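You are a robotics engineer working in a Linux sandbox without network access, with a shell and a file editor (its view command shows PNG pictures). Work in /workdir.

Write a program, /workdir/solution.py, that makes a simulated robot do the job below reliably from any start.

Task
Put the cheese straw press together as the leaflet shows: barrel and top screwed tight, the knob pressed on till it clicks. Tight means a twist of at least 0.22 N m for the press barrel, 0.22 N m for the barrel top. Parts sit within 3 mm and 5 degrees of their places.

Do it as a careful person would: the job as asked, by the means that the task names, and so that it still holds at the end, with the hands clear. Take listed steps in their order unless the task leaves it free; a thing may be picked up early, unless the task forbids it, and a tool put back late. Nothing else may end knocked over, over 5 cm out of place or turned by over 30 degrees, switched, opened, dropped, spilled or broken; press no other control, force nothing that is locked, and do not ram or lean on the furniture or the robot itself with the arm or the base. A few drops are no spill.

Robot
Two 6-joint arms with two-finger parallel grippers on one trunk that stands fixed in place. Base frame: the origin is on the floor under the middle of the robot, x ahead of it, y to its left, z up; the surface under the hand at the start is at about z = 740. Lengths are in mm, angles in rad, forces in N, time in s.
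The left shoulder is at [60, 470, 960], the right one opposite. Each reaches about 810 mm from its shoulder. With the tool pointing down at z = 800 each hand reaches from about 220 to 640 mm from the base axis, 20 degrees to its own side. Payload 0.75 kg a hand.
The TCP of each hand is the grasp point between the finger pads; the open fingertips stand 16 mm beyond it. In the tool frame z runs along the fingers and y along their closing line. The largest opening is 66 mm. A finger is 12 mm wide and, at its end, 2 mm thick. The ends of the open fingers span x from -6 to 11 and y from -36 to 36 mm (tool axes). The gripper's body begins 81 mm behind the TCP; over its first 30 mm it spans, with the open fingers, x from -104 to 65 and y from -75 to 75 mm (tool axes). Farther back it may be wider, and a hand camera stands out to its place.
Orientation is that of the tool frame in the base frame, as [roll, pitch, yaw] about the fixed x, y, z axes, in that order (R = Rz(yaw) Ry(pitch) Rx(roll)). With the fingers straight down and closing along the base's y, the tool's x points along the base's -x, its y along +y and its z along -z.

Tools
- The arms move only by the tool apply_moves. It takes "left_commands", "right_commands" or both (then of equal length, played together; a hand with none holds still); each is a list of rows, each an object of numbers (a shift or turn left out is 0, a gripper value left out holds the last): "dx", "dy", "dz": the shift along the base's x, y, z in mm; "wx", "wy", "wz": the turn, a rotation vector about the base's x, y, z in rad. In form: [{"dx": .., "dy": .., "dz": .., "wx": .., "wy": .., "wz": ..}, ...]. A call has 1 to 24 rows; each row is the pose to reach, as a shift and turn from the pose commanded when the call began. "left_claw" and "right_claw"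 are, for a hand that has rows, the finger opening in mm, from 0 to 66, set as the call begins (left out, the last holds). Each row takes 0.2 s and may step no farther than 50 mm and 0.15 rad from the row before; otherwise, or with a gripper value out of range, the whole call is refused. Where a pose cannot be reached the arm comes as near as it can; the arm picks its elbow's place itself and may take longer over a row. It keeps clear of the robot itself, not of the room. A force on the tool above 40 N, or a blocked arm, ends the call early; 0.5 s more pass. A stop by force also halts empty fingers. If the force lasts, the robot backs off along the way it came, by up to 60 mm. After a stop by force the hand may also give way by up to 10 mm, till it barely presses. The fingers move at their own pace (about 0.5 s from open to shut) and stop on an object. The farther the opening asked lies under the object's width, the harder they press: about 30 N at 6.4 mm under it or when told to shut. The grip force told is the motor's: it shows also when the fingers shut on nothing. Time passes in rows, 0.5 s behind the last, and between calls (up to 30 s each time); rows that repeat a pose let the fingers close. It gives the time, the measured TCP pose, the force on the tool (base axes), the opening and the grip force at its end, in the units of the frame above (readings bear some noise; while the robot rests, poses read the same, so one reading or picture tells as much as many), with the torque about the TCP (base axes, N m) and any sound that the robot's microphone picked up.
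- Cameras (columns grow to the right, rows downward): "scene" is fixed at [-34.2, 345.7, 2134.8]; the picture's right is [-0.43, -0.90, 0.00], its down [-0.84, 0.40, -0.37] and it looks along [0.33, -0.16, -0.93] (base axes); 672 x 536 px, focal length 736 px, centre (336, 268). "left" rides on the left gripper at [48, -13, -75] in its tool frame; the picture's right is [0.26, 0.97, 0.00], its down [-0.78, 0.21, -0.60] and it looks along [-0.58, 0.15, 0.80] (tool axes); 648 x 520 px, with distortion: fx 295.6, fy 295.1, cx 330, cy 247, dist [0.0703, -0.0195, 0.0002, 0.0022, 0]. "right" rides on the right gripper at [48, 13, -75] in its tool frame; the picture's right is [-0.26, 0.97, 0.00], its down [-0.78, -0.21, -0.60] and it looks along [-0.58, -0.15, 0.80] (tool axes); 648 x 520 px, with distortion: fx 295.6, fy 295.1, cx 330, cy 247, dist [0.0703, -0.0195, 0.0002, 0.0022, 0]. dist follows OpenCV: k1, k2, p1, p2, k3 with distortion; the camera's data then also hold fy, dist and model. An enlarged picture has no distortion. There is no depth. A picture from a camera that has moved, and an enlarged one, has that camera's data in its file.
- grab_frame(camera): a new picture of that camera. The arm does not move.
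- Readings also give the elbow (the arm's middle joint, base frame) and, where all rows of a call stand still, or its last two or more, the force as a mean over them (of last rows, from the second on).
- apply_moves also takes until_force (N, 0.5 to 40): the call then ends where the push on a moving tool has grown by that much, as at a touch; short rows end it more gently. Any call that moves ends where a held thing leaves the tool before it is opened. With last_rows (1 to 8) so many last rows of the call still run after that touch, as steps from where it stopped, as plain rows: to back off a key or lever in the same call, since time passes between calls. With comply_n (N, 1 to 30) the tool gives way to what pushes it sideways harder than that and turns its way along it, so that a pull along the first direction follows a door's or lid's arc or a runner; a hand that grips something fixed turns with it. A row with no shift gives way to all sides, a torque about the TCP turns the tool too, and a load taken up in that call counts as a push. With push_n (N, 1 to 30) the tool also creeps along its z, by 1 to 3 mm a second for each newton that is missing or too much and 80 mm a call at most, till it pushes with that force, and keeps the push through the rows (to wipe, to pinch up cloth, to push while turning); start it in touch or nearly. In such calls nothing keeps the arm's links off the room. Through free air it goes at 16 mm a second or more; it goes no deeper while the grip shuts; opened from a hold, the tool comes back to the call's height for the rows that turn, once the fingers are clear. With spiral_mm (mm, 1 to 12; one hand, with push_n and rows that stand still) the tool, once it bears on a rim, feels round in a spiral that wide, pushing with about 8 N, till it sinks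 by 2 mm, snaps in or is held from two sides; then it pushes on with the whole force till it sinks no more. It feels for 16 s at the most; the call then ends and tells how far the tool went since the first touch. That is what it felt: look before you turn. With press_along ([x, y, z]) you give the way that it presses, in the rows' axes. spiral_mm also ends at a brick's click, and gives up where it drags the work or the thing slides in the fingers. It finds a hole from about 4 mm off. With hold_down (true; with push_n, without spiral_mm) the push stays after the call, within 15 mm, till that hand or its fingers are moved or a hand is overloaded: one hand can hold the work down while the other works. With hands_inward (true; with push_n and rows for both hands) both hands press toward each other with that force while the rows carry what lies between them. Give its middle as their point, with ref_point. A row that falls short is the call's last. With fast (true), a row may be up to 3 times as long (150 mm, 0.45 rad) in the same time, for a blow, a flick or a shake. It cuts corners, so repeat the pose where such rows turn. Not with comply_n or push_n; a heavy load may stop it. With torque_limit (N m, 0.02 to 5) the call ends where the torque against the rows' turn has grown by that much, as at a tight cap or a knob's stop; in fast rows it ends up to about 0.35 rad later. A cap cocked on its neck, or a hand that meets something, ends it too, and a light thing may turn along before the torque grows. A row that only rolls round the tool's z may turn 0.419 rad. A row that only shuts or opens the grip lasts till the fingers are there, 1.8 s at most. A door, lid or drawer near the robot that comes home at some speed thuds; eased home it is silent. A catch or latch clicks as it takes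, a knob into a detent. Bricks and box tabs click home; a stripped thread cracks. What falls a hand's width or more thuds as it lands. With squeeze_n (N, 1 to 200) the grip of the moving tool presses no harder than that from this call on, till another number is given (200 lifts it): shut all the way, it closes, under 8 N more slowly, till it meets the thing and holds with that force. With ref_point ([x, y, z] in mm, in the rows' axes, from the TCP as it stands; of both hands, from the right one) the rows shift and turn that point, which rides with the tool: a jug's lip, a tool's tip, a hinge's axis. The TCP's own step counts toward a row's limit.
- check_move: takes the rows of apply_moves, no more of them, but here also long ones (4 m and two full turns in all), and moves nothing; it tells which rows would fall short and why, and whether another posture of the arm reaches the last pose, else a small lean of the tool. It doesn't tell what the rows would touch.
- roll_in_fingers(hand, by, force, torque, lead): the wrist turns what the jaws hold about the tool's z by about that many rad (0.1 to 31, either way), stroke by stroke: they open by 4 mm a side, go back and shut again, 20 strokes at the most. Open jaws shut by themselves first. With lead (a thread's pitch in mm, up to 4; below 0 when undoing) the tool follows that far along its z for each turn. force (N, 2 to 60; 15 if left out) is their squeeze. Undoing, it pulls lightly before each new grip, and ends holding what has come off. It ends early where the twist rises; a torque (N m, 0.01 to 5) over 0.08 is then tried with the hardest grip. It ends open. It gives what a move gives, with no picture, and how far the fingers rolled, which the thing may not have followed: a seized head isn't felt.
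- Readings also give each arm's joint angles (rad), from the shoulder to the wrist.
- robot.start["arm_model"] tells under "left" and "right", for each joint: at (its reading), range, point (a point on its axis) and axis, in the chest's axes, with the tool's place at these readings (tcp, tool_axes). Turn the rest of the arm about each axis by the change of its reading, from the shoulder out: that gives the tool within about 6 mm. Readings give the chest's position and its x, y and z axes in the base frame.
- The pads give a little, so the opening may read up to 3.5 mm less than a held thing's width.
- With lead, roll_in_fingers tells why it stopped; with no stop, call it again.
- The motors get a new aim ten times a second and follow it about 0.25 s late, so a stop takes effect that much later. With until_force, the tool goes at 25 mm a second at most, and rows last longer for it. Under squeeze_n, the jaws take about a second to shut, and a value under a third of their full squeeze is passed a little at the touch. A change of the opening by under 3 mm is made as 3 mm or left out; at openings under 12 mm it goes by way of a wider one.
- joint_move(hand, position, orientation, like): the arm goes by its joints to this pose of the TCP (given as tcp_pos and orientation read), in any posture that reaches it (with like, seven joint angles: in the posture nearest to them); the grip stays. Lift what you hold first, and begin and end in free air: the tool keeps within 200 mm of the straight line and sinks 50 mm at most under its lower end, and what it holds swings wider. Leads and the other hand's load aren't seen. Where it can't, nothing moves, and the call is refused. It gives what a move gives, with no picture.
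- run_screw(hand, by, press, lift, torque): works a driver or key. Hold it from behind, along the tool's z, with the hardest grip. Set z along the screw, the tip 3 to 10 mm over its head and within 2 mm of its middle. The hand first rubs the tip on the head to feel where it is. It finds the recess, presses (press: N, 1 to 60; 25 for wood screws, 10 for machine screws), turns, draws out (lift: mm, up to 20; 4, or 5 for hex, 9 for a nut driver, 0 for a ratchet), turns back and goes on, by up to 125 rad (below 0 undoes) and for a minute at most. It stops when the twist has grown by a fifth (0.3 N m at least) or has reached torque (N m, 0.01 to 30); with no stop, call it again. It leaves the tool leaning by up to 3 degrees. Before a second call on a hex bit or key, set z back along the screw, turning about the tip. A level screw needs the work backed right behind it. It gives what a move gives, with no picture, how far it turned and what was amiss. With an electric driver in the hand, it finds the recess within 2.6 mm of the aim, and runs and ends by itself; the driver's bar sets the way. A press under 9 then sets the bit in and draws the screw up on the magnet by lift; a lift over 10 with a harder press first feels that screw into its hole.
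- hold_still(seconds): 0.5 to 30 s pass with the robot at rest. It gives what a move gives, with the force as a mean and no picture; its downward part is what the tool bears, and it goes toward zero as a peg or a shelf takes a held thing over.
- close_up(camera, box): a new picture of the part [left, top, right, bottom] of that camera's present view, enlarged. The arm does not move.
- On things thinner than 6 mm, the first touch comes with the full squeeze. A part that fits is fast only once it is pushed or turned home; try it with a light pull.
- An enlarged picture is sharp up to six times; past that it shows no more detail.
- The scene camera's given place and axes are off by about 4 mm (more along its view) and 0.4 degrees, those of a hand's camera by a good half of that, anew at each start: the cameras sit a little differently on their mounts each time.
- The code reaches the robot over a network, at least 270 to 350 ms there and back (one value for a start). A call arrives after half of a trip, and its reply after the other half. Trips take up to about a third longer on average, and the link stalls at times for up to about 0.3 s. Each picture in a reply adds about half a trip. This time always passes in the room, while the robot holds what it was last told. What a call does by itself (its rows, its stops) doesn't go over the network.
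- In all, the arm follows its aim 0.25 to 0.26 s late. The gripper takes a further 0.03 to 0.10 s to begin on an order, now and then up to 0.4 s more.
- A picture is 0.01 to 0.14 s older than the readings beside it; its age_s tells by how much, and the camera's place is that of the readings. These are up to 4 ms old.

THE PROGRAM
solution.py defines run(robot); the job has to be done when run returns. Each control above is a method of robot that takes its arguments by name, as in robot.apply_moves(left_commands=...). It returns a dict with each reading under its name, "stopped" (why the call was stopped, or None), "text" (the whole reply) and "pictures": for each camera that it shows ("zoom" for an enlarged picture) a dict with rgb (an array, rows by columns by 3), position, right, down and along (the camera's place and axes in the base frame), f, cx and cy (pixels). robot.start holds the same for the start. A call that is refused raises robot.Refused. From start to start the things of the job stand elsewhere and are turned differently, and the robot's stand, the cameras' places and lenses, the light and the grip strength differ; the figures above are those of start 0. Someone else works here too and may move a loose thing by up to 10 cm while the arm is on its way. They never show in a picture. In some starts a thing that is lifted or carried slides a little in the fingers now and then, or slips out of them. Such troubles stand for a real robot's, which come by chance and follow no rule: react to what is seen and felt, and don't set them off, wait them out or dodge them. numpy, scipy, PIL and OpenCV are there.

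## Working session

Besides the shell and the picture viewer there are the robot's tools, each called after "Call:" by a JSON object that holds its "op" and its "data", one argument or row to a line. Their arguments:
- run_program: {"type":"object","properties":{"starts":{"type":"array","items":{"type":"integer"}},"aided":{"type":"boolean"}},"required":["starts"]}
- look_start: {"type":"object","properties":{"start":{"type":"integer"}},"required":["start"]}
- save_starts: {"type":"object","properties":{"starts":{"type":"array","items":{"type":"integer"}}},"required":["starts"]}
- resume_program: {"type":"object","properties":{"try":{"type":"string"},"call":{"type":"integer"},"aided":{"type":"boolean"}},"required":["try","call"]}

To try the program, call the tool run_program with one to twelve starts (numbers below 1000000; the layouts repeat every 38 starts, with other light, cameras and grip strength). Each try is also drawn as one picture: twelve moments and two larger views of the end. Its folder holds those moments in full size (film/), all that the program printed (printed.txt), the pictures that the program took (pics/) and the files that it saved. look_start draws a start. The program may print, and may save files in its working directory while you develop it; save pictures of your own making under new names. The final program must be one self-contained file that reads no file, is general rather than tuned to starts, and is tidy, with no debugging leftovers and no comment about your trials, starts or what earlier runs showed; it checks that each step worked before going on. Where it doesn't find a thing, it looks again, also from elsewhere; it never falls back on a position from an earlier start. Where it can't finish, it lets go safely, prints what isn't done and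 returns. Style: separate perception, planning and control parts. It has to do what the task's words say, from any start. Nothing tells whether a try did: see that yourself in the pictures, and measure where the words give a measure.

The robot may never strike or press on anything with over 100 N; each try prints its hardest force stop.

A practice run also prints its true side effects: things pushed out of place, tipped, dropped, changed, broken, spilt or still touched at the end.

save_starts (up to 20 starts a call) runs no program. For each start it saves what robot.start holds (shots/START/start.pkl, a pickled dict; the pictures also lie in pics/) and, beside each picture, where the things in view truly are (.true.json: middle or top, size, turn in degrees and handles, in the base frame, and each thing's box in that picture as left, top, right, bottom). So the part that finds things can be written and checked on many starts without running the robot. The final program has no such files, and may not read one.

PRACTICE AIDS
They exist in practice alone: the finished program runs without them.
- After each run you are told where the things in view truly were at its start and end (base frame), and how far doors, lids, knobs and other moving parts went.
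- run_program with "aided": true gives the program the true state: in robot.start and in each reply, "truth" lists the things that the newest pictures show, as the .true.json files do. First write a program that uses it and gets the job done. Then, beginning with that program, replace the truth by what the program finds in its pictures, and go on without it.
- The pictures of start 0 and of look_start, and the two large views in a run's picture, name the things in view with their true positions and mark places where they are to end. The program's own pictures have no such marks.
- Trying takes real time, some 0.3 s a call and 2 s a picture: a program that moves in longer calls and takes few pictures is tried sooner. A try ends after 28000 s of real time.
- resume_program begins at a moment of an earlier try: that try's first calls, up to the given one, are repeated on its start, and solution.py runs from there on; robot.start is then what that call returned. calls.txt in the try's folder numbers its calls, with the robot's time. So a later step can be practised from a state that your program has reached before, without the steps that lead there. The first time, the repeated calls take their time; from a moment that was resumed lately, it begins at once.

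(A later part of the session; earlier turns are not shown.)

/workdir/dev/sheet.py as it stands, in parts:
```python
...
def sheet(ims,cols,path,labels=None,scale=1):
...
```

```bash
cd /workdir && cat src/40_outline.py src/45_finding.py
```

```text
# ======================================================================================
# Perception: fitting a part's outline to pictures
# ======================================================================================

SEARCH_OFFSETS = np.arange(-7.0, 8.0)


def outline(view, part, spacing, screens=()):
    """The part's edges that a view shows: points, tangents and weights."""
    points, tangents, weights = part.shape.edges(transform(inverse(part.frame), view.eye), spacing)
    points = transform(part.frame, points)
    seen = view.sees(points, screens)
    return points[seen], tangents[seen] @ part.frame[:3, :3].T, weights[seen]


def in_picture(view, points, tangents):
    """The pixels of edge points, and the directions across the edges there."""
    pixels = view.project(points)
    along = view.project(points + 0.1 * tangents) - pixels
    return pixels, along[:, ::-1] * [1.0, -1.0] / np.maximum(np.linalg.norm(along, axis=1), 1e-9)[:, None]


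def level_for(pixels):
    """The halving of a picture after which so many pixels have become about one."""
    return int(np.clip(round(math.log2(max(pixels, 1.0))), 0, 4))


def edges_across(view, pixels, across, level):
    """Along a short line across each point: the offsets (pixels) and strengths of the picture's edges."""
    step = 2.0 ** level
    lines = pixels[:, None] / step + across[:, None] * SEARCH_OFFSETS[:, None]
    along = across[:, None, ::-1] * [1.0, -1.0]
    left, middle, right = (sample(view.shades(level), lines + k * along) for k in (-1.5, 0.0, 1.5))
    shades = (left + middle + right) / 3.0
    slope = np.linalg.norm(shades[:, 2:] - shades[:, :-2], axis=-1) / 2.0
    skew = np.linalg.norm(right - left, axis=-1)[:, 2:-2] / 3.0
    before, peak, after = slope[:, :-2], slope[:, 1:-1], slope[:, 2:]
    offsets = SEARCH_OFFSETS[2:-2] + (after - before) / np.maximum(4.0 * peak - 2.0 * (before + after), 1e-6)
    strength = peak ** 2 / (peak ** 2 + 6.0 * skew ** 2 + EDGE_STEP ** 2)
    is_peak = (peak >= before) & (peak > after)
    return np.where(is_peak, offsets, 0.0) * step, strength * is_peak


def pose_spread(shift, tilt, spin=0.3, axes=np.eye(3)):
    """The covariance of a pose from its spreads along and about some axes."""
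    both = np.kron(np.eye(2), axes)
    return both @ np.diag(np.concatenate([np.ones(3) * shift, np.ones(2) * tilt, [spin]]) ** 2) @ both.T


class Fit:
    """A part's pose, moved from a guess until its outline lies on the edges in some views.

    The guess counts by its covariance, which is about the pivot (the part's middle unless given).
    Each view may lie aside by what its camera's pose is unsure of.  With a floor, the part's lowest
    point stays at that height.
    """

    def __init__(self, part, views, spread, screens=(), pivot=None, floor=None):
        self.part = Part(part.shape, part.frame)
        self.guess, self.screens, self.floor = part.frame, screens, floor
        self.views = [view for view in views if view.inside(view.project(part.rims)).mean() > 0.15]
        self.pivot = np.array([0.0, 0.0, part.shape.height / 2.0]) if pivot is None else transform(inverse(part.frame), pivot)
        self.slips = np.zeros((len(self.views), 2))
        self.trust = np.diag([0.0] * 6 + [(view.doubt * view.scale_at(part.middle)) ** -2.0
                                          for view in self.views for _ in "uv"])
        self.trust[:6, :6] = np.linalg.inv(spread)
        self.spread = spread
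        self.score = self.seen = 0.0

    def settle(self, reaches, spacing=None):
        """One step for each reach (mm): how far from the model an edge is still taken for its own."""
        spacing = spacing or self.part.shape.size / 14.0
        for reach in reaches:
            self._step(reach, spacing)
        return self

    def _step(self, reach, spacing):
        frame = self.part.frame
        pivot = transform(frame, self.pivot)
        away = np.concatenate([pivot - transform(self.guess, self.pivot), difference(self.guess, frame)[3:], self.slips.ravel()])
        matrix, pull = self.trust.copy(), -self.trust @ away
        matched = total = 0.0
        for index, view in enumerate(self.views):
            points, tangents, weights = outline(view, self.part, spacing, self.screens)
            if len(points) == 0:
                continue
            pixels, across = in_picture(view, points, tangents)
            scale = view.scale_at(self.part.middle)
            width = max(reach * scale, 0.9)
            offsets, strength = edges_across(view, pixels + self.slips[index], across, level_for(width / 1.7))
            claim = strength * np.exp(-0.5 * (offsets / width) ** 2)
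            found = claim.sum(axis=1) + 1e-9
            local = (points - view.eye) @ view.frame[:3, :3]
            gradient = np.c_[across, -np.sum(across * local[:, :2], axis=1) / local[:, 2]] @ view.frame[:3, :3].T
            gradient *= view.focal / local[:, 2:]
            rows = np.zeros((len(points), len(pull)))
            rows[:, :3], rows[:, 3:6] = gradient, np.cross(points - pivot, gradient)
            rows[:, 6 + 2 * index:8 + 2 * index] = across
            weighted = rows.T * (weights * found / (found + 0.25) * min(1.0, spacing / 4.0) / width ** 2)
            matrix += weighted @ rows
            pull += weighted @ (np.sum(claim * offsets, axis=1) / found)
            worth = min(scale, 2.0) * spacing
            matched, total = matched + worth * weights @ claim.max(axis=1), total + worth * weights.sum()
        if self.floor is not None:
            lowest = min(self.part.rims, key=lambda point: point[2])
            row = np.concatenate([UP, np.cross(lowest - pivot, UP), 0.0 * self.slips.ravel()])
            matrix, pull = matrix + np.outer(row, row) / 0.5, pull + row * (self.floor - lowest[2]) / 0.5
        covariance = np.linalg.inv(matrix)
        step = covariance @ pull
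        turn = rotation(step[3:6])
        self.part.frame = pose(pivot + step[:3] + turn @ (frame[:3, 3] - pivot), turn @ frame[:3, :3])
        self.slips += step[6:].reshape(-1, 2)
        self.spread, self.score, self.seen = covariance[:6, :6], matched / (total + 10.0), total


# ======================================================================================
# Perception: finding the table, the boards and the parts
# ======================================================================================

MAP_STEP = 4.0
GOOD_FIT, SURE_FIT, POOR_FIT = 0.55, 0.48, 0.3
ROUGH_REACHES = (4.0, 4.0, 3.0, 3.0, 2.0, 2.0, 1.4, 1.0, 0.7, 0.5)


def ramp(values, none, full):
    return np.clip((values - none) / (full - none), 0.0, 1.0)


def tint(shades, colour):
    """How much shades, taken relative to the table's wood, look like a colour."""
    light, red, blue = np.moveaxis(shades, -1, 0)
    if colour == "wood":
        return ramp(np.hypot(red, blue), 0.22, 0.12)
    if colour == "copper":
        return ramp(red, 0.1, 0.25) * ramp(red, 1.0, 0.8) * ramp(blue, 0.17, 0.07) * ramp(red + blue, -0.05, 0.1)
    if colour == "red":
        return ramp(red, 0.3, 0.6) * ramp(blue + 0.2 * red, 0.12, 0.24)
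    if colour == "brass":
        return ramp(blue, -0.08, -0.2) * ramp(red + blue, 0.1, -0.05)
    grey = ramp(0.75 * blue - 0.65 * red, 0.05, 0.2) * ramp(red, 0.08, 0.0)
    return grey * {"white": ramp(light, -0.35, 0.05), "black": ramp(light, -0.15, -0.4), "steel": 1.0}[colour]


def table_grid(height, low=(160.0, -700.0), high=(900.0, 1000.0), step=MAP_STEP):
    x, y = np.meshgrid(np.arange(low[0], high[0], step), np.arange(low[1], high[1], step), indexing="ij")
    return np.stack([x, y, np.full(x.shape, height)], axis=-1)


def shades_at(view, points, blur):
    level = level_for(blur * view.scale_at(points.reshape(-1, 3).mean(axis=0)))
    return sample(view.shades(level), view.project(points) / 2.0 ** level)


def wood_shades(views):
    """The shades of the table's wood, as each camera shows them."""
    grid = table_grid(TABLE_Z, (300.0, -300.0), (700.0, 640.0), 12.0)
    samples = {}
    for view in views:
        samples.setdefault(view.camera, []).append(shades_at(view, grid, 2.0)[view.sees(grid)])
    return {camera: np.median(np.concatenate(found), axis=0) for camera, found in samples.items()}


def table_map(views, grid, measure, behind=None):
    """The mean over the views of a measure of their shades, on a level grid, and where none sees it."""
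    total, count = np.zeros(grid.shape[:2]), np.zeros(grid.shape[:2])
    for view in views:
        seen = view.sees(grid)
        if behind is not None:
            seen &= behind(view.eye + (grid - view.eye) * (view.eye[2] - TABLE_Z) / (view.eye[2] - grid[0, 0, 2]))
        if seen.any():
            level = level_for(2.0 * view.scale_at(grid[seen].mean(axis=0)))
            total[seen] += measure(sample(view.shades(level), view.project(grid) / 2.0 ** level)[seen] - view.wood)
            count += seen
    return (total / np.maximum(count, 1.0)).astype(np.float32), count == 0


def find_table(views):
    """The near right and far left corners of what there is to use of the table: where its wood ends."""
    grid = table_grid(TABLE_Z)
    wood, unseen = table_map(views, grid, lambda shades: tint(shades, "wood"))
    votes = np.where(unseen, -0.05, wood - 0.5)
    x, y = grid[:, 0, 0], grid[0, :, 1]
    across = np.cumsum(votes[x > 300.0].sum(axis=0))
    right, left = y[across[y < 0.0].argmin()], y[across.argmax()]
    front = x[np.cumsum(votes[:, (y > right) & (y < left)].sum(axis=1))[x < 400.0].argmin()]
    return np.array([front, right]), np.array([x[-1], left])


def find_boards(views, world):
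    """Rectangles of the boards' size that are paler and yellower than the table round them."""
    grid = table_grid(TABLE_Z + BOARD_SIZE[2])
    pale, unseen = table_map(views, grid, lambda shades: np.clip(
        shades[..., 0] - 2.0 * (shades[..., 1] + shades[..., 2]), -0.6, 0.6) * tint(shades, "wood"))
    pale[unseen] = 0.0
    slopes = [np.clip(cv2.Sobel(pale, cv2.CV_32F, *order, scale=0.125), -0.05, 0.05) for order in ((0, 1), (1, 0))]
    offsets = table_grid(0.0, (-200.0, -200.0), (201.0, 201.0))
    turns = np.radians(np.arange(0.0, 180.0, 1.5))
    best, best_turn = np.zeros(pale.shape, np.float32), np.zeros(pale.shape)
    for turn in turns:
        inside = ramp(Block(pose(axes=rot_z(turn)), BOARD_SIZE + 100.0 * UP).distance(offsets), 4.0, -4.0)
        kernels = np.gradient(inside.astype(np.float32))
        score = sum(cv2.filter2D(slope, -1, kernel, borderType=cv2.BORDER_CONSTANT) for slope, kernel in zip(slopes, kernels))
        best_turn[score > best] = turn
        best = np.maximum(best, score)
    boards = []
    best[~world.on_table(grid, 60.0)] = 0.0
    while best.max() > 5.0 and len(boards) < 2:
        spot = np.unravel_index(best.argmax(), best.shape)
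        boards.append(Block(pose(grid[spot] - UP * BOARD_SIZE[2] / 2.0, rot_z(best_turn[spot])), BOARD_SIZE))
        best[boards[-1].distance(grid) < 115.0] = 0.0
    return boards


def colour_spots(views, world, shape, height, area):
    """Places on a level grid where a patch of the part's colour and size stands out, the clearest first."""
    grid = table_grid(height, *area)
    share, _ = table_map(views, grid, lambda shades: tint(shades, shape.colour), lambda behind: world.on_table(behind, 6.0))
    blur = max(shape.radius / 1.5, shape.span / 2.2) / MAP_STEP
    patch = cv2.GaussianBlur(share, (0, 0), blur) - 0.7 * cv2.GaussianBlur(share, (0, 0), 2.5 * blur)
    peaks = (patch == cv2.dilate(patch, np.ones((9, 9)))) & (patch > max(0.03, 0.2 * patch.max()))
    return grid[peaks][np.argsort(-patch[peaks])]


def lying_poses(shape, tilt, spot, floor):
    """The ways in which a part can lie at this tilt with its coloured middle over a spot."""
    if abs(math.sin(tilt)) > 0.1:
        turns = np.linspace(0.0, 2 * math.pi, int(max(10.0, 0.8 * shape.size)), endpoint=False)
    else:
        turns = np.linspace(0.0, math.pi, 1 if shape.wings is None else 18, endpoint=False)
    for turn in turns:
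        axes = rot_z(turn) @ rot_y(tilt)
        foot = spot - axes[:, 2] * shape.bulk
        yield pose([foot[0], foot[1], floor - (shape.rims @ axes[2]).min()], axes)


def best_views(views, points, count):
    """The views that show some points best, from as many different places as there are."""
    centre = points.mean(axis=0)
    worth = np.array([view.sees(points).mean() ** 2 * min(view.scale_at(centre), 2.5) ** 0.5 for view in views])
    chosen = []
    while len(chosen) < count and worth.max() > 0.1:
        chosen.append(views[worth.argmax()])
        worth *= [norm(view.eye - chosen[-1].eye) > 5.0 for view in views]
    return chosen


def likeness(part, views, shifts, blur, screens=()):
    """How well the edges and the colour in the views go with a part, for each of some shifts."""
    edges, colours, length, count = np.zeros(len(shifts)), np.zeros(len(shifts)), 0.0, 0
    for view in views:
        points, tangents, weights = outline(view, part, part.shape.size / 7.0, screens)
        faces = transform(part.frame, part.shape.faces(transform(inverse(part.frame), view.eye)))
        faces = faces[view.sees(faces, screens)]
        if len(points):
            across = in_picture(view, points, tangents)[1]
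            level = level_for(blur * view.scale_at(part.middle))
            grain = sample(view.grain(level), view.project(points + shifts[:, None]) / 2.0 ** level, cv2.BORDER_CONSTANT)
            edges += (grain[..., 0] * (across[:, 0] ** 2 - across[:, 1] ** 2)
                      + grain[..., 1] * 2.0 * across[:, 0] * across[:, 1]) @ weights
            length += weights.sum()
        if len(faces):
            colours += tint(shades_at(view, faces + shifts[:, None], 0.7) - view.wood, part.shape.colour).sum(axis=1)
            count += len(faces)
    return edges / (length + 12.0), (colours + 3.0) / (count + 4.0)


def level_shifts(reach, step):
    return np.array([(x, y, 0.0) for x in np.arange(-reach, reach + 0.1, step) for y in np.arange(-reach, reach + 0.1, step)])


def slide_onto(part, views, shifts, blur, screens=()):
    """The part at that shift which goes best with the views, and how well it does."""
    edges, colours = likeness(part, views, shifts, blur, screens)
    worth = edges + 0.25 * colours
    return float(worth.max()), Part(part.shape, shifted(part.frame, shifts[worth.argmax()]))


def merit(fit):
    """How sure a fit is, from 0 to about 1, by its edges and its colour."""
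    colour = likeness(fit.part, fit.views, np.zeros((1, 3)), 1.0, fit.screens)[1][0]
    needed = 0.25 if fit.part.shape.colour == "steel" else 0.6
    return fit.score * (0.4 + 0.6 * min(1.0, colour / needed))


def fits_at(shape, spot, tilts, views, world, screens=()):
    """Fits of a part near a spot, from the most promising ways for it to lie."""
    around = spot + np.array(list(itertools.product((-1.0, 0.0, 1.0), repeat=3))) * [0.6 * shape.size, 0.6 * shape.size, 10.0]
    views = best_views(views, around, 5)
    reach = 9.0 if shape.height < 100.0 and shape.wings is None else 24.0
    shifts = level_shifts(9.0 if shape.name == "plunger" else reach, 3.0)
    for tilt in tilts if views else ():
        guesses = sorted((slide_onto(Part(shape, frame), views[:3], shifts, 2.5, screens) + (floor,)
                          for floor in world.floors(spot, 2.0 * shape.size)
                          for frame in lying_poses(shape, tilt, spot, floor)), key=lambda guess: -guess[0])
        tried = []
        for worth, part, floor in guesses:
            if worth < max(0.25, 0.75 * guesses[0][0]) or len(tried) == 3:
                break
            if all(floor != other or norm(difference(frame, part.frame)[3:]) > 0.5 for frame, other in tried):
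                tried.append((part.frame, floor))
                yield Fit(part, views, pose_spread(5.0, 0.15, 0.15), screens, floor=floor).settle(ROUGH_REACHES)


def evidence(fit):
    """Of fits to the same thing, the one that explains the most edges is the true one; most things stand."""
    return fit.seen ** 0.3 * (merit(fit) - 0.2) * (1.2 if fit.part.tilt < 0.4 else 1.0)


def polished(fit, tries=6):
    """The best of some fits that begin a little aside of a given one."""
    random, shape = np.random.default_rng(0), fit.part.shape
    spread = pose_spread(3.0, 0.1, 0.1)
    for _ in range(tries):
        pivot = pose(fit.part.at(shape.bulk))
        jolt = nudge(random.normal(size=6) * ([0.8] * 3 + [2.0 / shape.size] * 3))
        other = Fit(Part(shape, pivot @ jolt @ inverse(pivot) @ fit.part.frame), fit.views, spread, fit.screens, floor=fit.floor)
        fit = max(fit, other.settle(ROUGH_REACHES[-5:]), key=lambda each: each.score)
    return fit


def best_fit(fits):
    best = max(fits, key=evidence, default=None)
    return polished(best) if best is not None and 0.2 < merit(best) < 0.62 else best


def overlaps(part, others):
    core = np.array([part.at(part.shape.bulk)])
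    return any(other.distance(core)[0] < 0.0 for other in others)


def find_parts(names, views, world, area=None):
    """The best fit for each of the named parts that the views show, no two in one place."""
    area = area or (world.table_low - 20.0, world.table_high)
    taken = [part for part in world.parts.values() if part.frame is not None and part.name not in names]
    found = []
    for shape in (SHAPES[name] for name in names):
        searches = [[(spot, tilts) for spot in colour_spots(views, world, shape, TABLE_Z + height, area)[:6]]
                    for height, tilts in ([(100.0, shape.rests[:2]), (28.0, shape.rests)] if shape.name == "barrel"
                                          else [(17.0, shape.rests)])]
        for spot, tilts in filter(None, itertools.chain(*itertools.zip_longest(*searches))):
            fit = best_fit(fit for fit in fits_at(shape, spot, tilts, views, world) if not overlaps(fit.part, taken))
            if fit is not None:
                found.append(fit)
                if merit(fit) > GOOD_FIT:
                    break
    result = {}
    for fit in sorted(found, key=merit, reverse=True):
        if fit.part.name not in result and merit(fit) > POOR_FIT and not overlaps(fit.part, taken):
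            result[fit.part.name] = fit
            taken.append(fit.part)
    return result


def finished(fit):
    return fit.settle((0.5, 0.35, 0.35), fit.part.shape.size / 25.0)


def refit(part, views, world, screens=()):
    """A closer fit of a loose part that is about where it was; None if the views do not show it there."""
    lowest = part.rims[:, 2].min()
    floor = min(world.floors(part.middle, 1e3), key=lambda z: abs(z - lowest)) if lowest < TABLE_Z + 22.0 else None
    again = Fit(part, views, pose_spread(5.0, 0.1, 0.1), screens, floor=floor).settle(ROUGH_REACHES)
    fit = best_fit([again, *fits_at(part.shape, part.at(part.shape.bulk), part.shape.rests, views, world, screens)])
    return finished(fit) if fit.score > 0.42 and merit(fit) > 0.28 else None


def fit_upright(part, view, screens, reach, rise=0.7, lean=0.003):
    """The fit of a part that stands within a reach of its pose, about as high and as straight."""
    found = part
    for far, step in ((reach, 3.0), (6.0, 1.5)) if reach > 20.0 else ((reach, 1.5),):
        moved = [Part(screen.shape, shifted(screen.frame, found.middle - part.middle)) for screen in screens]
        found = slide_onto(found, [view], level_shifts(far, step), step, moved)[1]
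    return finished(Fit(found, [view], pose_spread([2.0, 2.0, rise], lean, 0.05), moved).settle(ROUGH_REACHES[3:]))


def fit_on_axis(shape, foot, heights, view, screens):
    """The fit of a part that stands over a point, at about one of some heights."""
    guesses = [slide_onto(Part(shape, frame), [view], level_shifts(1.5, 1.5), 1.5, screens)
               for height in heights for frame in lying_poses(shape, 0.0, foot, foot[2] + height)]
    fits = [Fit(part, [view], pose_spread([1.5, 1.5, 4.0], 0.04, 0.1), screens).settle(ROUGH_REACHES[3:])
            for _, part in sorted(guesses, key=lambda guess: -guess[0])[:2]]
    return finished(max(fits, key=lambda fit: fit.score))


def fit_held(part, view):
    """The fit of a part in the fingers, where it may have slid, or swung about the line between the pads."""
    axes, pad = view.tool[:3, :3], transform(view.tool, PAD)
    spread = pose_spread([2.0, 0.7, 2.0], [0.015, 0.05], 0.03, axes)
    fit = Fit(part, [view], spread, pivot=pad).settle(ROUGH_REACHES[4:])
    if fit.score < 0.55:
        shifts = level_shifts(12.0, 1.5)[:, [0, 2, 1]] @ axes.T
        for swings in (np.linspace(-0.2, 0.2, 9), np.linspace(-1.3, 1.3, 45)):
            guesses = [slide_onto(Part(part.shape, pose(pad, rotation(axes[:, 1] * swing)) @ shifted(part.frame, -pad)),
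                                  [view], shifts, 1.0) for swing in swings]
            for _, guess in sorted(guesses, key=lambda guess: -guess[0])[:3]:
                other = Fit(guess, [view], spread, pivot=pad).settle(ROUGH_REACHES[4:])
                fit = other if other.score > fit.score + 0.04 and other.seen > 0.3 * fit.seen else fit
            if fit.score > 0.45:
                break
    return finished(fit)


def least_seen(views, world, hint, tried):
    """The place on the table where another look is most needed, near a hint if there is one."""
    grid = table_grid(TABLE_Z + 15.0, world.table_low + 30.0, (760.0, world.table_high[1] - 30.0), 20.0)
    seen = np.zeros(grid.shape[:2], np.float32)
    for view in views:
        seen += view.sees(grid) * (0.6 if view.camera == "scene" else 1.0)
    need = cv2.GaussianBlur(0.3 ** seen * (world.leaflet.distance(grid) > 0.0), (0, 0), 2.5)
    for spot in tried:
        need = need * (1.0 - 0.95 * np.exp(-np.sum((grid - spot)[..., :2] ** 2, axis=-1) / 110.0 ** 2))
    centre, spread = ((450.0, 200.0), 600.0) if hint is None else (hint[:2], 250.0)
    need = need / (1.0 + np.sum((grid[..., :2] - centre) ** 2, axis=-1) / spread ** 2)
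    return grid[np.unravel_index(need.argmax(), need.shape)]
```

```bash
cd /workdir && cat src/50_routes.py src/30_views.py; cat dev/ed.py dev/sheet.py
```

```text
# ======================================================================================
# Planning: clearance, routes and places to look from
# ======================================================================================

SIGHT = unit([-0.3, 0.0, 0.95])
WRIST_GAP = 0.3


class Space:
    """The room that one arm, with what it holds, has among given obstacles."""

    def __init__(self, arm, obstacles, opening=None, load=None):
        self.kin, self.obstacles = arm.kin, obstacles
        self.balls = hand_balls(arm.hand, arm.opening if opening is None else opening)
        if load is not None:
            self.balls = np.vstack([self.balls, np.c_[load, np.zeros(len(load))]])

    def clearance(self, path, obstacles=None):
        """The smallest gap, for each set of joints on a path."""
        upper, fore, hand = map(np.array, zip(*(arm_balls(self.kin, q, self.balls) for q in path)))
        balls = np.concatenate([upper[:, 3:], fore, hand], axis=1)
        gaps = [(obstacle.distance(balls[..., :3]) - balls[..., 3]).min(axis=1) for obstacle in obstacles or self.obstacles]
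        own = np.linalg.norm(hand[:, :, None, :3] - upper[:, None, :, :3], axis=-1)
        gaps.append((own - hand[:, :, None, 3] - upper[:, None, :, 3]).min(axis=(1, 2)))
        return np.min(gaps, axis=0)

    def is_free(self, path, margin):
        """Whether a path keeps the margin, which may be less only on the way from and to its ends."""
        tips = np.array([self.kin.forward(q)[:3, 3] for q in path])
        gaps = self.clearance(path)
        ramps = [gaps[end] - 1.5 + 0.2 * np.linalg.norm(tips - tips[end], axis=1) for end in (0, -1)]
        return bool(np.all(gaps >= np.minimum(margin, np.minimum(*ramps))))


def postures(kin, tool, near):
    """The usable ways to reach a pose, the one nearest to given joints first."""
    found = []
    for side in (1.0, -1.0):
        joints = kin.solve(tool, np.array([0.0, 0.0, 0.0, 0.0, side, 0.0]))
        if (joints is not None and kin.room(joints).min() > 0.06 and joints[2] > 0.42
                and abs(joints[4]) > WRIST_GAP and abs(joints[3]) < 2.0):
            found.append(joints)
    return sorted(found, key=lambda joints: travel_cost(near, joints))


def travel_cost(a, b):
    return float(np.abs(a - b) @ [1.0, 1.0, 1.0, 0.6, 0.6, 0.25]) + 2.0 * (a[4] * b[4] < 0)


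def straight_path(kin, begin, goal):
    """Joints along the straight way from given joints to a pose; None where the arm cannot follow it."""
    first = kin.forward(begin)
    step = difference(first, goal)
    count = int(max(norm(step[:3]) / 10.0, norm(step[3:]) / 0.06)) + 1
    path = [begin]
    for k in range(count):
        joints = kin.solve(blend(first, goal, (k + 1) / count), path[-1])
        if joints is None or kin.room(joints).min() < 0.0 or np.abs(joints - path[-1]).max() > 0.3:
            return None
        path.append(joints)
    return path[1:]


def joint_path(begin, end):
    """Even steps between two sets of joints; the wrist does not roll while it is nearly straight."""
    count = int(np.max(np.abs(end - begin) / [0.04, 0.04, 0.05, 0.1, 0.08, 0.15])) + 1
    path = np.linspace(begin, end, count + 1)[1:]
    bent = np.abs(path[:, 4]) > WRIST_GAP - 0.05
    if bent.any():
        path[:, [3, 5]] = begin[[3, 5]] + np.outer(np.cumsum(bent) / bent.sum(), (end - begin)[[3, 5]])
    return list(path)


def raised(kin, joints, rise):
    """A path that goes up by so much, drawing in towards the shoulder where the reach asks for it."""
    if rise == 0.0:
        return []
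    tool = kin.forward(joints)
    inward = unit((kin.shoulder - tool[:3, 3]) * [1.0, 1.0, 0.0])
    for share in (0.0, 0.3, 0.7):
        path = straight_path(kin, joints, shifted(tool, rise * (UP + share * inward)))
        if path is not None and path[-1][2] > min(0.35, joints[2]):
            return path
    return None


def plan_route(space, begin, end, margin=28.0):
    """A free path between two sets of joints: the lowest one that goes up, across and down."""
    kin = space.kin
    rises = sorted(itertools.product((0.0, 40.0, 90.0, 160.0, 240.0), repeat=2), key=sum)
    ups = {rise: raised(kin, begin, rise) for rise, _ in rises}
    downs = {rise: raised(kin, end, rise) for rise, _ in rises}
    detours = np.random.default_rng(0).normal(size=(8, 6)) * [0.3, 0.25, 0.25, 0.0, 0.0, 0.0] + [0, -0.45, 0.15, 0, 0, 0]
    for wanted in (margin, margin / 2.0):
        for detour in (None, *detours):
            for first, last in rises if detour is None else rises[::6]:
                if ups[first] is None or downs[last] is None:
                    continue
                head, tail = [begin] + ups[first], downs[last][::-1] + [end]
                stops = [head[-1], tail[0]]
                if detour is not None:
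                    stops.insert(1, np.clip((head[-1] + tail[0]) / 2.0 + detour, kin.low + 0.4, kin.high - 0.4))
                path = head + [q for a, b in zip(stops, stops[1:]) for q in joint_path(a, b)] + tail[1:]
                if space.is_free(path, wanted):
                    return path[1:]
    return None


def bearing(kin, point):
    return math.atan2(point[1] - kin.shoulder[1], point[0] - kin.shoulder[0])


def aimed_tool(kin, axes, target, distance):
    """The tool pose with these axes whose camera has the target in the part of its view that is free."""
    return pose(target - axes @ (SIGHT * distance + kin.mount[:3, 3]), axes)


def vantages(space, near, target, distance, tilts=(0.0, 0.25, 0.5, 0.75, -0.25), swings=(0.0, 0.5, -0.5, 1.0, -1.0)):
    """Free joints from which the hand's camera sees a target, the plainest first."""
    for swing, tilt in sorted(itertools.product(swings, tilts), key=lambda pair: abs(pair[0]) + abs(pair[1] - tilts[0])):
        axes = tool_axes(bearing(space.kin, target) + swing, tilt)
        for joints in postures(space.kin, aimed_tool(space.kin, axes, target, distance), near):
            if space.clearance([joints])[0] > 22.0:
                yield joints


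def leaflet_stations(space, sheet, count, seed):
    """Joints, as unlike each other as can be, from which the hand's camera sees the leaflet."""
    random = np.random.default_rng(seed)
    choices = []
    for _ in range(6000):
        target = transform(sheet, [random.uniform(-90.0, 90.0), random.uniform(110.0, 190.0), 0.0])
        axes = tool_axes(random.uniform(-1.3, 1.7), random.uniform(0.2, 1.5), random.uniform(-math.pi, math.pi))
        if (axes @ SIGHT) @ sheet[:3, 2] > -0.55:
            continue
        joints = space.kin.solve(aimed_tool(space.kin, axes, target, random.uniform(280.0, 540.0)))
        if (joints is not None and space.kin.room(joints).min() > 0.3 and joints[4] > 0.4 and abs(joints[3]) < 1.5
                and space.clearance([joints])[0] > 40.0):
            choices.append(joints)
            if len(choices) == 70:
                break
    if len(choices) < count:
        raise Trouble("there is no room to look at the leaflet")
    spots = np.array(choices) * [2.5, 2.0, 2.0, 1.2, 1.5, 0.6]
    chosen = [0]
    while len(chosen) < count:
        chosen.append(int(cdist(spots, spots[chosen]).min(axis=1).argmax()))
    return sorted((choices[k] for k in chosen), key=lambda joints: joints[5] - joints[3])


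def resting_joints(arm, obstacles, eye):
    """A folded posture off the table in which the arm hides least of it from the scene camera."""
    x, y, z = np.meshgrid(np.arange(280.0, 830.0, 60.0), np.arange(-350.0, 700.0, 60.0), (TABLE_Z, TABLE_Z + 150.0))
    watched = np.stack([x, y, z], axis=-1)[(z == TABLE_Z) | ((x > 680.0) & (y > -50.0) & (y < 520.0))]
    space = Space(arm, obstacles, 66.0)
    choices = [np.array([waist, lift, bend, 0.0, 1.55, 0.0]) for waist in (-0.9, -0.45, 0.0, 0.45)
               for lift, bend in ((-0.45, 1.95), (-0.6, 2.25))]
    choices = [joints for joints, gap in zip(choices, space.clearance(choices)) if gap > 25.0]
    return min(choices, key=lambda joints: 4.0 * joints[0] + np.sum(
        Balls(np.vstack(arm_balls(arm.kin, joints, space.balls))).hides(watched, eye)))


# ======================================================================================
# Perception: pictures
# ======================================================================================

MASK_STEP = 4
EDGE_STEP = 0.035
SHADE_AXES = np.array([[1 / 3, 1 / 3, 1 / 3], [1.6, -1.6, 0.0], [0.0, -1.2, 1.2]], np.float32)


class View:
    """An undistorted picture and the best known pose of the camera that took it."""

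    def __init__(self, picture, camera, nominal=None, joints=None):
        self.rgb = np.asarray(picture["rgb"], np.uint8)
        self.size = np.array(self.rgb.shape[1::-1])
        self.focal = float(picture["f"])
        self.centre = np.array([picture["cx"], picture["cy"]]) - 0.5
        self.camera = camera
        self.joints = joints
        self.read_frame = picture_pose(picture)
        self.frame = self.read_frame
        self.tool = None
        self.doubt = 2.0 if camera == "scene" else 0.6
        if nominal is not None:
            self.drift = inverse(nominal.forward(joints) @ nominal.read_mount) @ self.read_frame
            self.drift = nominal.read_mount @ self.drift @ inverse(nominal.read_mount)
        self.covered = np.zeros(self.size[::-1] // MASK_STEP + 1, np.uint8)
        self.wood = None
        self._shades, self._grain = {}, {}

    @property
    def eye(self):
        return self.frame[:3, 3]

    def project(self, points, frame=None):
        frame = self.frame if frame is None else frame
        local = (np.asarray(points, float) - frame[:3, 3]) @ frame[:3, :3]
        depth = np.maximum(local[..., 2:], 1e-3)
        return local[..., :2] / depth * self.focal + self.centre

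    def rays(self, pixels, frame=None):
        frame = self.frame if frame is None else frame
        flat = (np.asarray(pixels, float) - self.centre) / self.focal
        return flat @ frame[:3, :2].T + frame[:3, 2]

    def on_plane(self, pixels, origin, normal, frame=None):
        frame = self.frame if frame is None else frame
        rays = self.rays(pixels, frame)
        return frame[:3, 3] + rays * ((origin - frame[:3, 3]) @ normal / (rays @ normal))[..., None]

    def inside(self, pixels, border=0.0):
        return np.all((pixels >= border) & (pixels <= self.size - 1 - border), axis=-1)

    def cover(self, corners):
        """Leave out what a convex body takes up in the picture."""
        if np.all((corners - self.eye) @ self.frame[:3, 2] > 1.0):
            pixels = np.clip(self.project(corners) / MASK_STEP, -3e4, 3e4).round().astype(np.int32)
            cv2.fillConvexPoly(self.covered, cv2.convexHull(pixels), 1)

    def cover_balls(self, balls):
        turns = np.linspace(0.0, 2 * math.pi, 14, endpoint=False)
        circle = np.stack([np.cos(turns), np.sin(turns), 0.0 * turns], axis=1)
        for ball in balls:
            self.cover(ball[:3] + (ball[3] + 12.0) * circle @ turn_onto(UP, ball[:3] - self.eye).T)

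    def sees(self, points, screens=(), border=3.0):
        """Which points lie in the free part of the picture with none of the screens in front of them."""
        pixels = self.project(points)
        seen = self.inside(pixels, border)
        column, row = np.round(pixels[seen] / MASK_STEP).astype(int).T
        seen[seen] = self.covered[row, column] == 0
        for screen in screens:
            if seen.any():
                seen[seen] = ~screen.hides(points[seen], self.eye)
        return seen

    def scale_at(self, point):
        """Pixels per mm."""
        return self.focal / max(float((point - self.eye) @ self.frame[:3, 2]), 1.0)

    def shades(self, level=0):
        """Lightness, redness and blueness on a scale of ratios, halved level times."""
        if level not in self._shades:
            if level == 0:
                self._shades[0] = cv2.transform(np.log(self.rgb.astype(np.float32) + 20.0), SHADE_AXES)
            else:
                self._shades[level] = cv2.pyrDown(self.shades(level - 1))
        return self._shades[level]

    def grain(self, level):
        """The cosine and sine of twice the direction across the edges, faded where there are none."""
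        if level not in self._grain:
            du, dv = (cv2.Sobel(self.shades(level), cv2.CV_32F, *order, scale=0.125) for order in ((1, 0), (0, 1)))
            uu, uv, vv = (np.sum(a * b, axis=-1) for a, b in ((du, du), (du, dv), (dv, dv)))
            grain = np.dstack([uu - vv, 2.0 * uv]) / (uu + vv + EDGE_STEP ** 2)[..., None]
            self._grain[level] = cv2.GaussianBlur(grain, (0, 0), 0.6)
        return self._grain[level]


def sample(image, pixels, border=cv2.BORDER_REPLICATE):
    """The image's values at a two-dimensional array of pixel positions."""
    grid = np.ascontiguousarray(np.clip(pixels, -3e4, 3e4), np.float32)
    return cv2.remap(image, grid, None, cv2.INTER_LINEAR, borderMode=border)


def cover_fingers(view, opening):
    for side in (1.0, -1.0):
        view.cover(transform(view.tool, (FINGER_HULL + [0.0, opening / 2.0, 0.0]) * [1.0, side, 1.0]))


def place_view(view, kin):
    """Correct a hand camera's read pose by the arm's known errors."""
    view.tool = kin.forward(view.joints) @ view.drift
    view.frame = view.tool @ kin.mount


def lens_of(picture):
    matrix = np.array([[picture["f"], 0.0, picture["cx"] - 0.5],
                       [0.0, picture.get("fy", picture["f"]), picture["cy"] - 0.5], [0.0, 0.0, 1.0]])
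    return matrix, np.asarray(picture.get("dist", np.zeros(5)), float)


def undistorted(picture):
    matrix, distortion = lens_of(picture)
    square = matrix.copy()
    square[0, 0] = square[1, 1] = matrix[0, 0] * max(1.0, 1.01 + 1.9 * distortion[0] + 3.6 * distortion[1])
    rgb = cv2.undistort(np.asarray(picture["rgb"], np.uint8), matrix, distortion, None, square)
    return dict(picture, rgb=rgb, f=square[0, 0])


def zoom_box(picture, points, margin):
    """The part of a camera's view that holds points given in the camera's frame."""
    size = np.array(np.shape(picture["rgb"])[1::-1], float)
    depth = np.maximum(points[:, 2:], 20.0)
    flat = np.clip(np.vstack([points[:, :2] - margin, points[:, :2] + margin]) / np.vstack([depth, depth]), -1.3, 1.3)
    pixels = cv2.projectPoints(np.c_[flat, np.ones(len(flat))], np.zeros(3), np.zeros(3), *lens_of(picture))[0][:, 0]
    low, high = np.clip(pixels.min(axis=0), 0, size), np.clip(pixels.max(axis=0), 0, size)
    span = size * np.clip(np.max((high - low) / size), 1 / 6, 1.0)
    corner = np.clip((low + high - span) / 2, 0, size - span)
    return [int(round(v)) for v in (*corner, *(corner + span))]


def sub(p,a,b,n=1):
    p='/workdir/'+p; s=open(p).read(); assert a in s,(p,a); open(p,'w').write(s.replace(a,b) if n==0 else s.replace(a,b,n))
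def cut(p,a,b,new):
    """replace from the start of a up to (not including) b; b None = end"""
    p='/workdir/'+p; s=open(p).read(); i=s.index(a); j=len(s) if b is None else s.index(b,i+1); open(p,'w').write(s[:i]+new+s[j:])
import numpy as np, cv2, pickle, sys
def sheet(ims,cols,path,labels=None,scale=1):
    ims=[cv2.resize(i,None,fx=scale,fy=scale,interpolation=cv2.INTER_AREA) if scale!=1 else i for i in ims]
    h=max(i.shape[0] for i in ims); w=max(i.shape[1] for i in ims)
    rows=(len(ims)+cols-1)//cols
    W=np.zeros((rows*h,cols*w,3),np.uint8)
    for k,i in enumerate(ims):
        y,x=(k//cols)*h,(k%cols)*w
        W[y:y+i.shape[0],x:x+i.shape[1]]=i
        if labels: cv2.putText(W,str(labels[k]),(x+4,y+16),0,0.55,(0,255,255),1,cv2.LINE_AA)
    cv2.imwrite(path,W[...,::-1])
```

Call:
{"op": "run_program", "data": {
  "starts": [0],
  "aided": true
}}

```text
start 0: the program ran to its end; ended at 187 s after 105 calls; force stops 0; side effects: none; picture: runs/024_start0/film.png
truly, at the start (base frame, mm): press foot ring middle [461.0, 154.0, 758.0], turned -87.0 degrees; star die middle [545.0, 423.0, 756.0], turned -83.0 degrees; plunger middle [382.0, -104.0, 832.0], turned -62.0 degrees; finger yoke middle [393.0, 593.0, 755.0], turned 165.0 degrees; stop collar middle [383.0, 134.0, 749.0], turned -165.0 degrees; press barrel middle [573.0, 252.0, 795.0], turned -56.0 degrees; barrel top middle [392.0, 252.0, 748.0], turned 139.0 degrees; palm knob middle [569.0, -10.0, 765.0], turned -165.0 degrees; maple board middle [450.0, -100.0, 745.0], turned -92.0 degrees; maple board middle [459.0, 514.0, 745.0], turned -74.0 degrees; leaflet middle [800.0, 235.0, 873.0], turned -81.0 degrees
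truly, at the end (base frame, mm): press foot ring middle [459.0, 150.0, 758.0], turned -86.0 degrees; star die middle [458.0, 150.0, 759.0], turned -114.0 degrees; plunger middle [382.0, -104.0, 832.0], turned -62.0 degrees; finger yoke middle [393.0, 593.0, 755.0], turned 165.0 degrees; stop collar middle [383.0, 134.0, 749.0], turned -165.0 degrees; press barrel middle [573.0, 252.0, 795.0], turned -56.0 degrees; barrel top middle [392.0, 252.0, 748.0], turned 139.0 degrees; palm knob middle [569.0, -10.0, 765.0], turned -165.0 degrees; maple board middle [459.0, 514.0, 745.0], turned -74.0 degrees
  61 The ring is in place.
 102 Trouble with the die: the die does not sit right.
 115 Trouble with the die: the die does not sit right.
 122 Trouble with the die: the die does not sit right.
 144 Trouble with the die: the die does not sit right.
 151 Trouble with the die: the die does not sit right.
 164 Trouble with the die: the die does not sit right.
 177 Trouble with the die: the die does not sit right.
 177 Stopping: the die could not be put on.  Not done: die, barrel, plunger, yoke, top, collar, knob.
 186 cpu 19 calls 105
```

```bash
cd /workdir/runs/024_start0 && cat log.txt | cut -c1-190; ls
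```

```text
  45 #25 find ['ring', 'die', 'barrel', 'plunger', 'yoke', 'top', 'collar', 'knob'] {'collar': (np.float64(0.74), [381.0, 133.0, 748.0], 1), 'knob': (np.float64(0.68), [567.0, -11.0, 764.0],
  61 #27 refit ring 0.62/0.62 [459.1 153.9 738.7] err [-2.  -0.  -1.3] tilt 0.3/0 0.3s
  61 #27 >>> The ring is in place.
  61 #27 plan_fitting_grasp die ('left', np.float64(0.3), array([ 0., 14.,  0.]), array([ 0.1,  0.6,  1.4,  0.1,  1.1, -0.1])) 0.0s
  66 #29 refit die 0.67/0.67 [544.  422.5 749. ] err [-1.1 -0.5 -1. ] tilt 0.9/0 0.3s
  66 #29 plan_fitting_grasp die ('left', np.float64(0.1), array([ 0., 14.,  0.]), array([ 0.1,  0.6,  1.4,  0.1,  1.1, -0.1])) 0.0s
  71 #31   line_up left [-0.2  0.6  0.4] F [1.  0.3 1.6] Mz 0.04 op 66.0
  73 #32   advance left z 772 [-1.  -0.5 -1. ] () F [0.7 0.1 1.7] Mz -0.02 op 66.0
  75 #33   grip left True 46.3 47.6
  82 #36 fit_held die 0.71/0.71 [408.1  91.8 792.4] err [-2.9 -0.1 -1.6] tilt 0.6/1 0.0s
  82 #36   hold left [-0.8 -0.4 13.5] lean 0.5
  82 #37 fit_upright ring 0.63/0.63 [458.8 154.1 738.4] err [-2.2  0.2 -1.6] tilt 0.1/0 0.0s
  87 #39   line_up left [-0.3  0.6 -1.4] F [0.3 0.3 1.1] Mz -0.01 op 46.3
  89 #40   advance left z 791 [ 0.6 -0.2  1.3] (0.0,) F [0.4 0.7 7.8] Mz -0.05 op 46.3
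  90 #41   advance left z 791 [ 0.8 -0.3  1.3] (2.261894980525881,) F [-1.9  2.2 11.1] Mz -0.02 op 46.3
  96 #45 fit_upright ring 0.39/0.35 [457.1 149.9 738.4] err [-1.9 -0.1 -1.6] tilt 0.1/0 0.0s
  99 #47 fit_upright ring 0.50/0.43 [456.6 149.7 738.1] err [-2.4 -0.3 -1.9] tilt 0.0/0 0.1s
 102 #49 fit_upright ring 0.43/0.40 [456.4 149.7 738.4] err [-2.6 -0.3 -1.6] tilt 0.1/0 0.0s
 102 #49 fit_on_axis die 0.53/0.50 [454.2 151.5 768.5] err [-3.9  1.5 15.5] tilt 1.9/0 0.0s
 102 #49 >>> Trouble with the die: the die does not sit right.
 102 #49 recover
 109 #54 fit_upright ring 0.33/0.29 [458.  149.7 737.9] err [-1.  -0.3 -2.1] tilt 0.0/0 0.0s
 112 #56 fit_upright ring 0.51/0.44 [456.6 149.6 738.1] err [-2.4 -0.4 -1.9] tilt 0.1/0 0.1s
 115 #58 fit_upright ring 0.40/0.36 [456.7 149.9 738.3] err [-2.4 -0.1 -1.7] tilt 0.1/0 0.0s
 115 #58 fit_on_axis die 0.59/0.56 [454.8 151.5 767.7] err [-3.3  1.6 14.7] tilt 2.0/0 0.0s
 115 #58 >>> Trouble with the die: the die does not sit right.
 115 #58 recover
 122 #63 fit_upright ring 0.42/0.39 [456.4 149.8 738.4] err [-2.6 -0.2 -1.6] tilt 0.1/0 0.0s
 122 #63 fit_on_axis die 0.57/0.55 [454.5 151.4 768. ] err [-3.7  1.5 15. ] tilt 1.7/0 0.0s
 122 #63 >>> Trouble with the die: the die does not sit right.
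 122 #63 recover
 128 #68 fit_upright ring 0.35/0.31 [457.5 149.8 738. ] err [-1.5 -0.2 -2. ] tilt 0.1/0 0.0s
 131 #70 fit_upright ring 0.49/0.40 [456.7 149.4 738.1] err [-2.3 -0.6 -1.9] tilt 0.1/0 0.2s
 135 #72 fit_upright ring 0.37/0.34 [456.7 150.  738.2] err [-2.3 -0.  -1.8] tilt 0.1/0 0.0s
 137 #74 fit_upright ring 0.38/0.33 [456.7 149.9 738.2] err [-2.3 -0.1 -1.8] tilt 0.0/0 0.0s
 140 #76 fit_upright ring 0.49/0.43 [456.7 149.6 738.1] err [-2.3 -0.4 -1.9] tilt 0.1/0 0.2s
 144 #78 fit_upright ring 0.41/0.37 [456.5 149.9 738.2] err [-2.5 -0.1 -1.8] tilt 0.1/0 0.0s
 144 #78 fit_on_axis die 0.58/0.55 [454.7 151.3 767.4] err [-3.4  1.4 14.3] tilt 1.8/0 0.0s
 144 #78 >>> Trouble with the die: the die does not sit right.
 144 #78 recover
 151 #83 fit_upright ring 0.41/0.37 [456.3 150.  738.5] err [-2.7  0.  -1.5] tilt 0.1/0 0.0s
 151 #83 fit_on_axis die 0.56/0.54 [454.3 151.7 768.4] err [-3.9  1.7 15.4] tilt 1.9/0 0.0s
 151 #83 >>> Trouble with the die: the die does not sit right.
 151 #83 recover
 157 #88 fit_upright ring 0.34/0.31 [457.5 149.8 738. ] err [-1.5 -0.2 -2. ] tilt 0.1/0 0.0s
 160 #90 fit_upright ring 0.51/0.43 [456.9 149.5 738.1] err [-2.2 -0.5 -1.9] tilt 0.1/0 0.1s
 164 #92 fit_upright ring 0.43/0.39 [456.5 149.8 738.7] err [-2.5 -0.2 -1.3] tilt 0.0/0 0.0s
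 164 #92 fit_on_axis die 0.59/0.56 [454.7 151.3 767.9] err [-3.4  1.4 14.9] tilt 2.1/0 0.0s
 164 #92 >>> Trouble with the die: the die does not sit right.
 164 #92 recover
 170 #97 fit_upright ring 0.34/0.31 [457.9 149.8 737.8] err [-1.1 -0.2 -2.2] tilt 0.1/0 0.0s
 174 #99 fit_upright ring 0.48/0.40 [456.6 149.5 738.2] err [-2.4 -0.5 -1.8] tilt 0.1/0 0.1s
 177 #101 fit_upright ring 0.43/0.39 [456.5 149.9 738.5] err [-2.5 -0.1 -1.5] tilt 0.1/0 0.0s
 177 #101 fit_on_axis die 0.54/0.53 [454.5 151.6 768.3] err [-3.7  1.6 15.3] tilt 2.0/0 0.0s
 177 #101 >>> Trouble with the die: the die does not sit right.
 177 #101 >>> Stopping: the die could not be put on.  Not done: die, barrel, plunger, yoke, top, collar, knob.
 177 #101 recover
 186 #105 >>> cpu 19 calls 105
calls.txt
f027_refit_ring.jpg
f029_refit_die.jpg
f036_fit_held_die.jpg
f037_fit_upright_ring.jpg
f045_fit_upright_ring.jpg
f047_fit_upright_ring.jpg
f049_fit_on_axis_die.jpg
f049_fit_upright_ring.jpg
f054_fit_upright_ring.jpg
f056_fit_upright_ring.jpg
f058_fit_on_axis_die.jpg
f058_fit_upright_ring.jpg
f063_fit_on_axis_die.jpg
f063_fit_upright_ring.jpg
f068_fit_upright_ring.jpg
f070_fit_upright_ring.jpg
f072_fit_upright_ring.jpg
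f074_fit_upright_ring.jpg
f076_fit_upright_ring.jpg
f078_fit_on_axis_die.jpg
f078_fit_upright_ring.jpg
f083_fit_on_axis_die.jpg
f083_fit_upright_ring.jpg
f088_fit_upright_ring.jpg
f090_fit_upright_ring.jpg
f092_fit_on_axis_die.jpg
f092_fit_upright_ring.jpg
f097_fit_upright_ring.jpg
f099_fit_upright_ring.jpg
f101_fit_on_axis_die.jpg
f101_fit_upright_ring.jpg
film
film.png
log.txt
pics
printed.txt
solution.py
```

```bash
cd /workdir && cat > dev/sh.py <<'EOF'
"""python dev/sh.py RUN pattern... -> /tmp/s.png contact sheet"""
import sys,glob,cv2,os
from sheet import sheet
d=sorted(glob.glob('/workdir/runs/%s'%(sys.argv[1] if '_' in sys.argv[1] else sys.argv[1]+'_*')))[-1]
fs=[f for p in sys.argv[2:] for f in sorted(glob.glob(d+'/'+p))]
ims=[cv2.resize(cv2.imread(f),(648,520),interpolation=cv2.INTER_AREA)[...,::-1] for f in fs]
n=len(ims); cols=min(n,2) if n<=4 else 3 if n<=9 else 4
sheet(ims,cols,'/tmp/s.png',[os.path.basename(f) for f in fs],scale=0.85 if n<=4 else 0.7 if n<=9 else 0.55)
EOF
python dev/sh.py 024 f036* f037* f045* f047* f049*; cat runs/024_start0/calls.txt | sed -n 36,46p | cut -c1-200
```

```text
36 82.0 s close_up
37 82.5 s close_up
38 85.1 s apply_moves
39 86.9 s apply_moves
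40 88.7 s apply_moves
41 90.3 s apply_moves
42 91.8 s apply_moves
43 93.8 s apply_moves
44 95.6 s apply_moves
45 95.9 s close_up
46 98.7 s apply_moves
```

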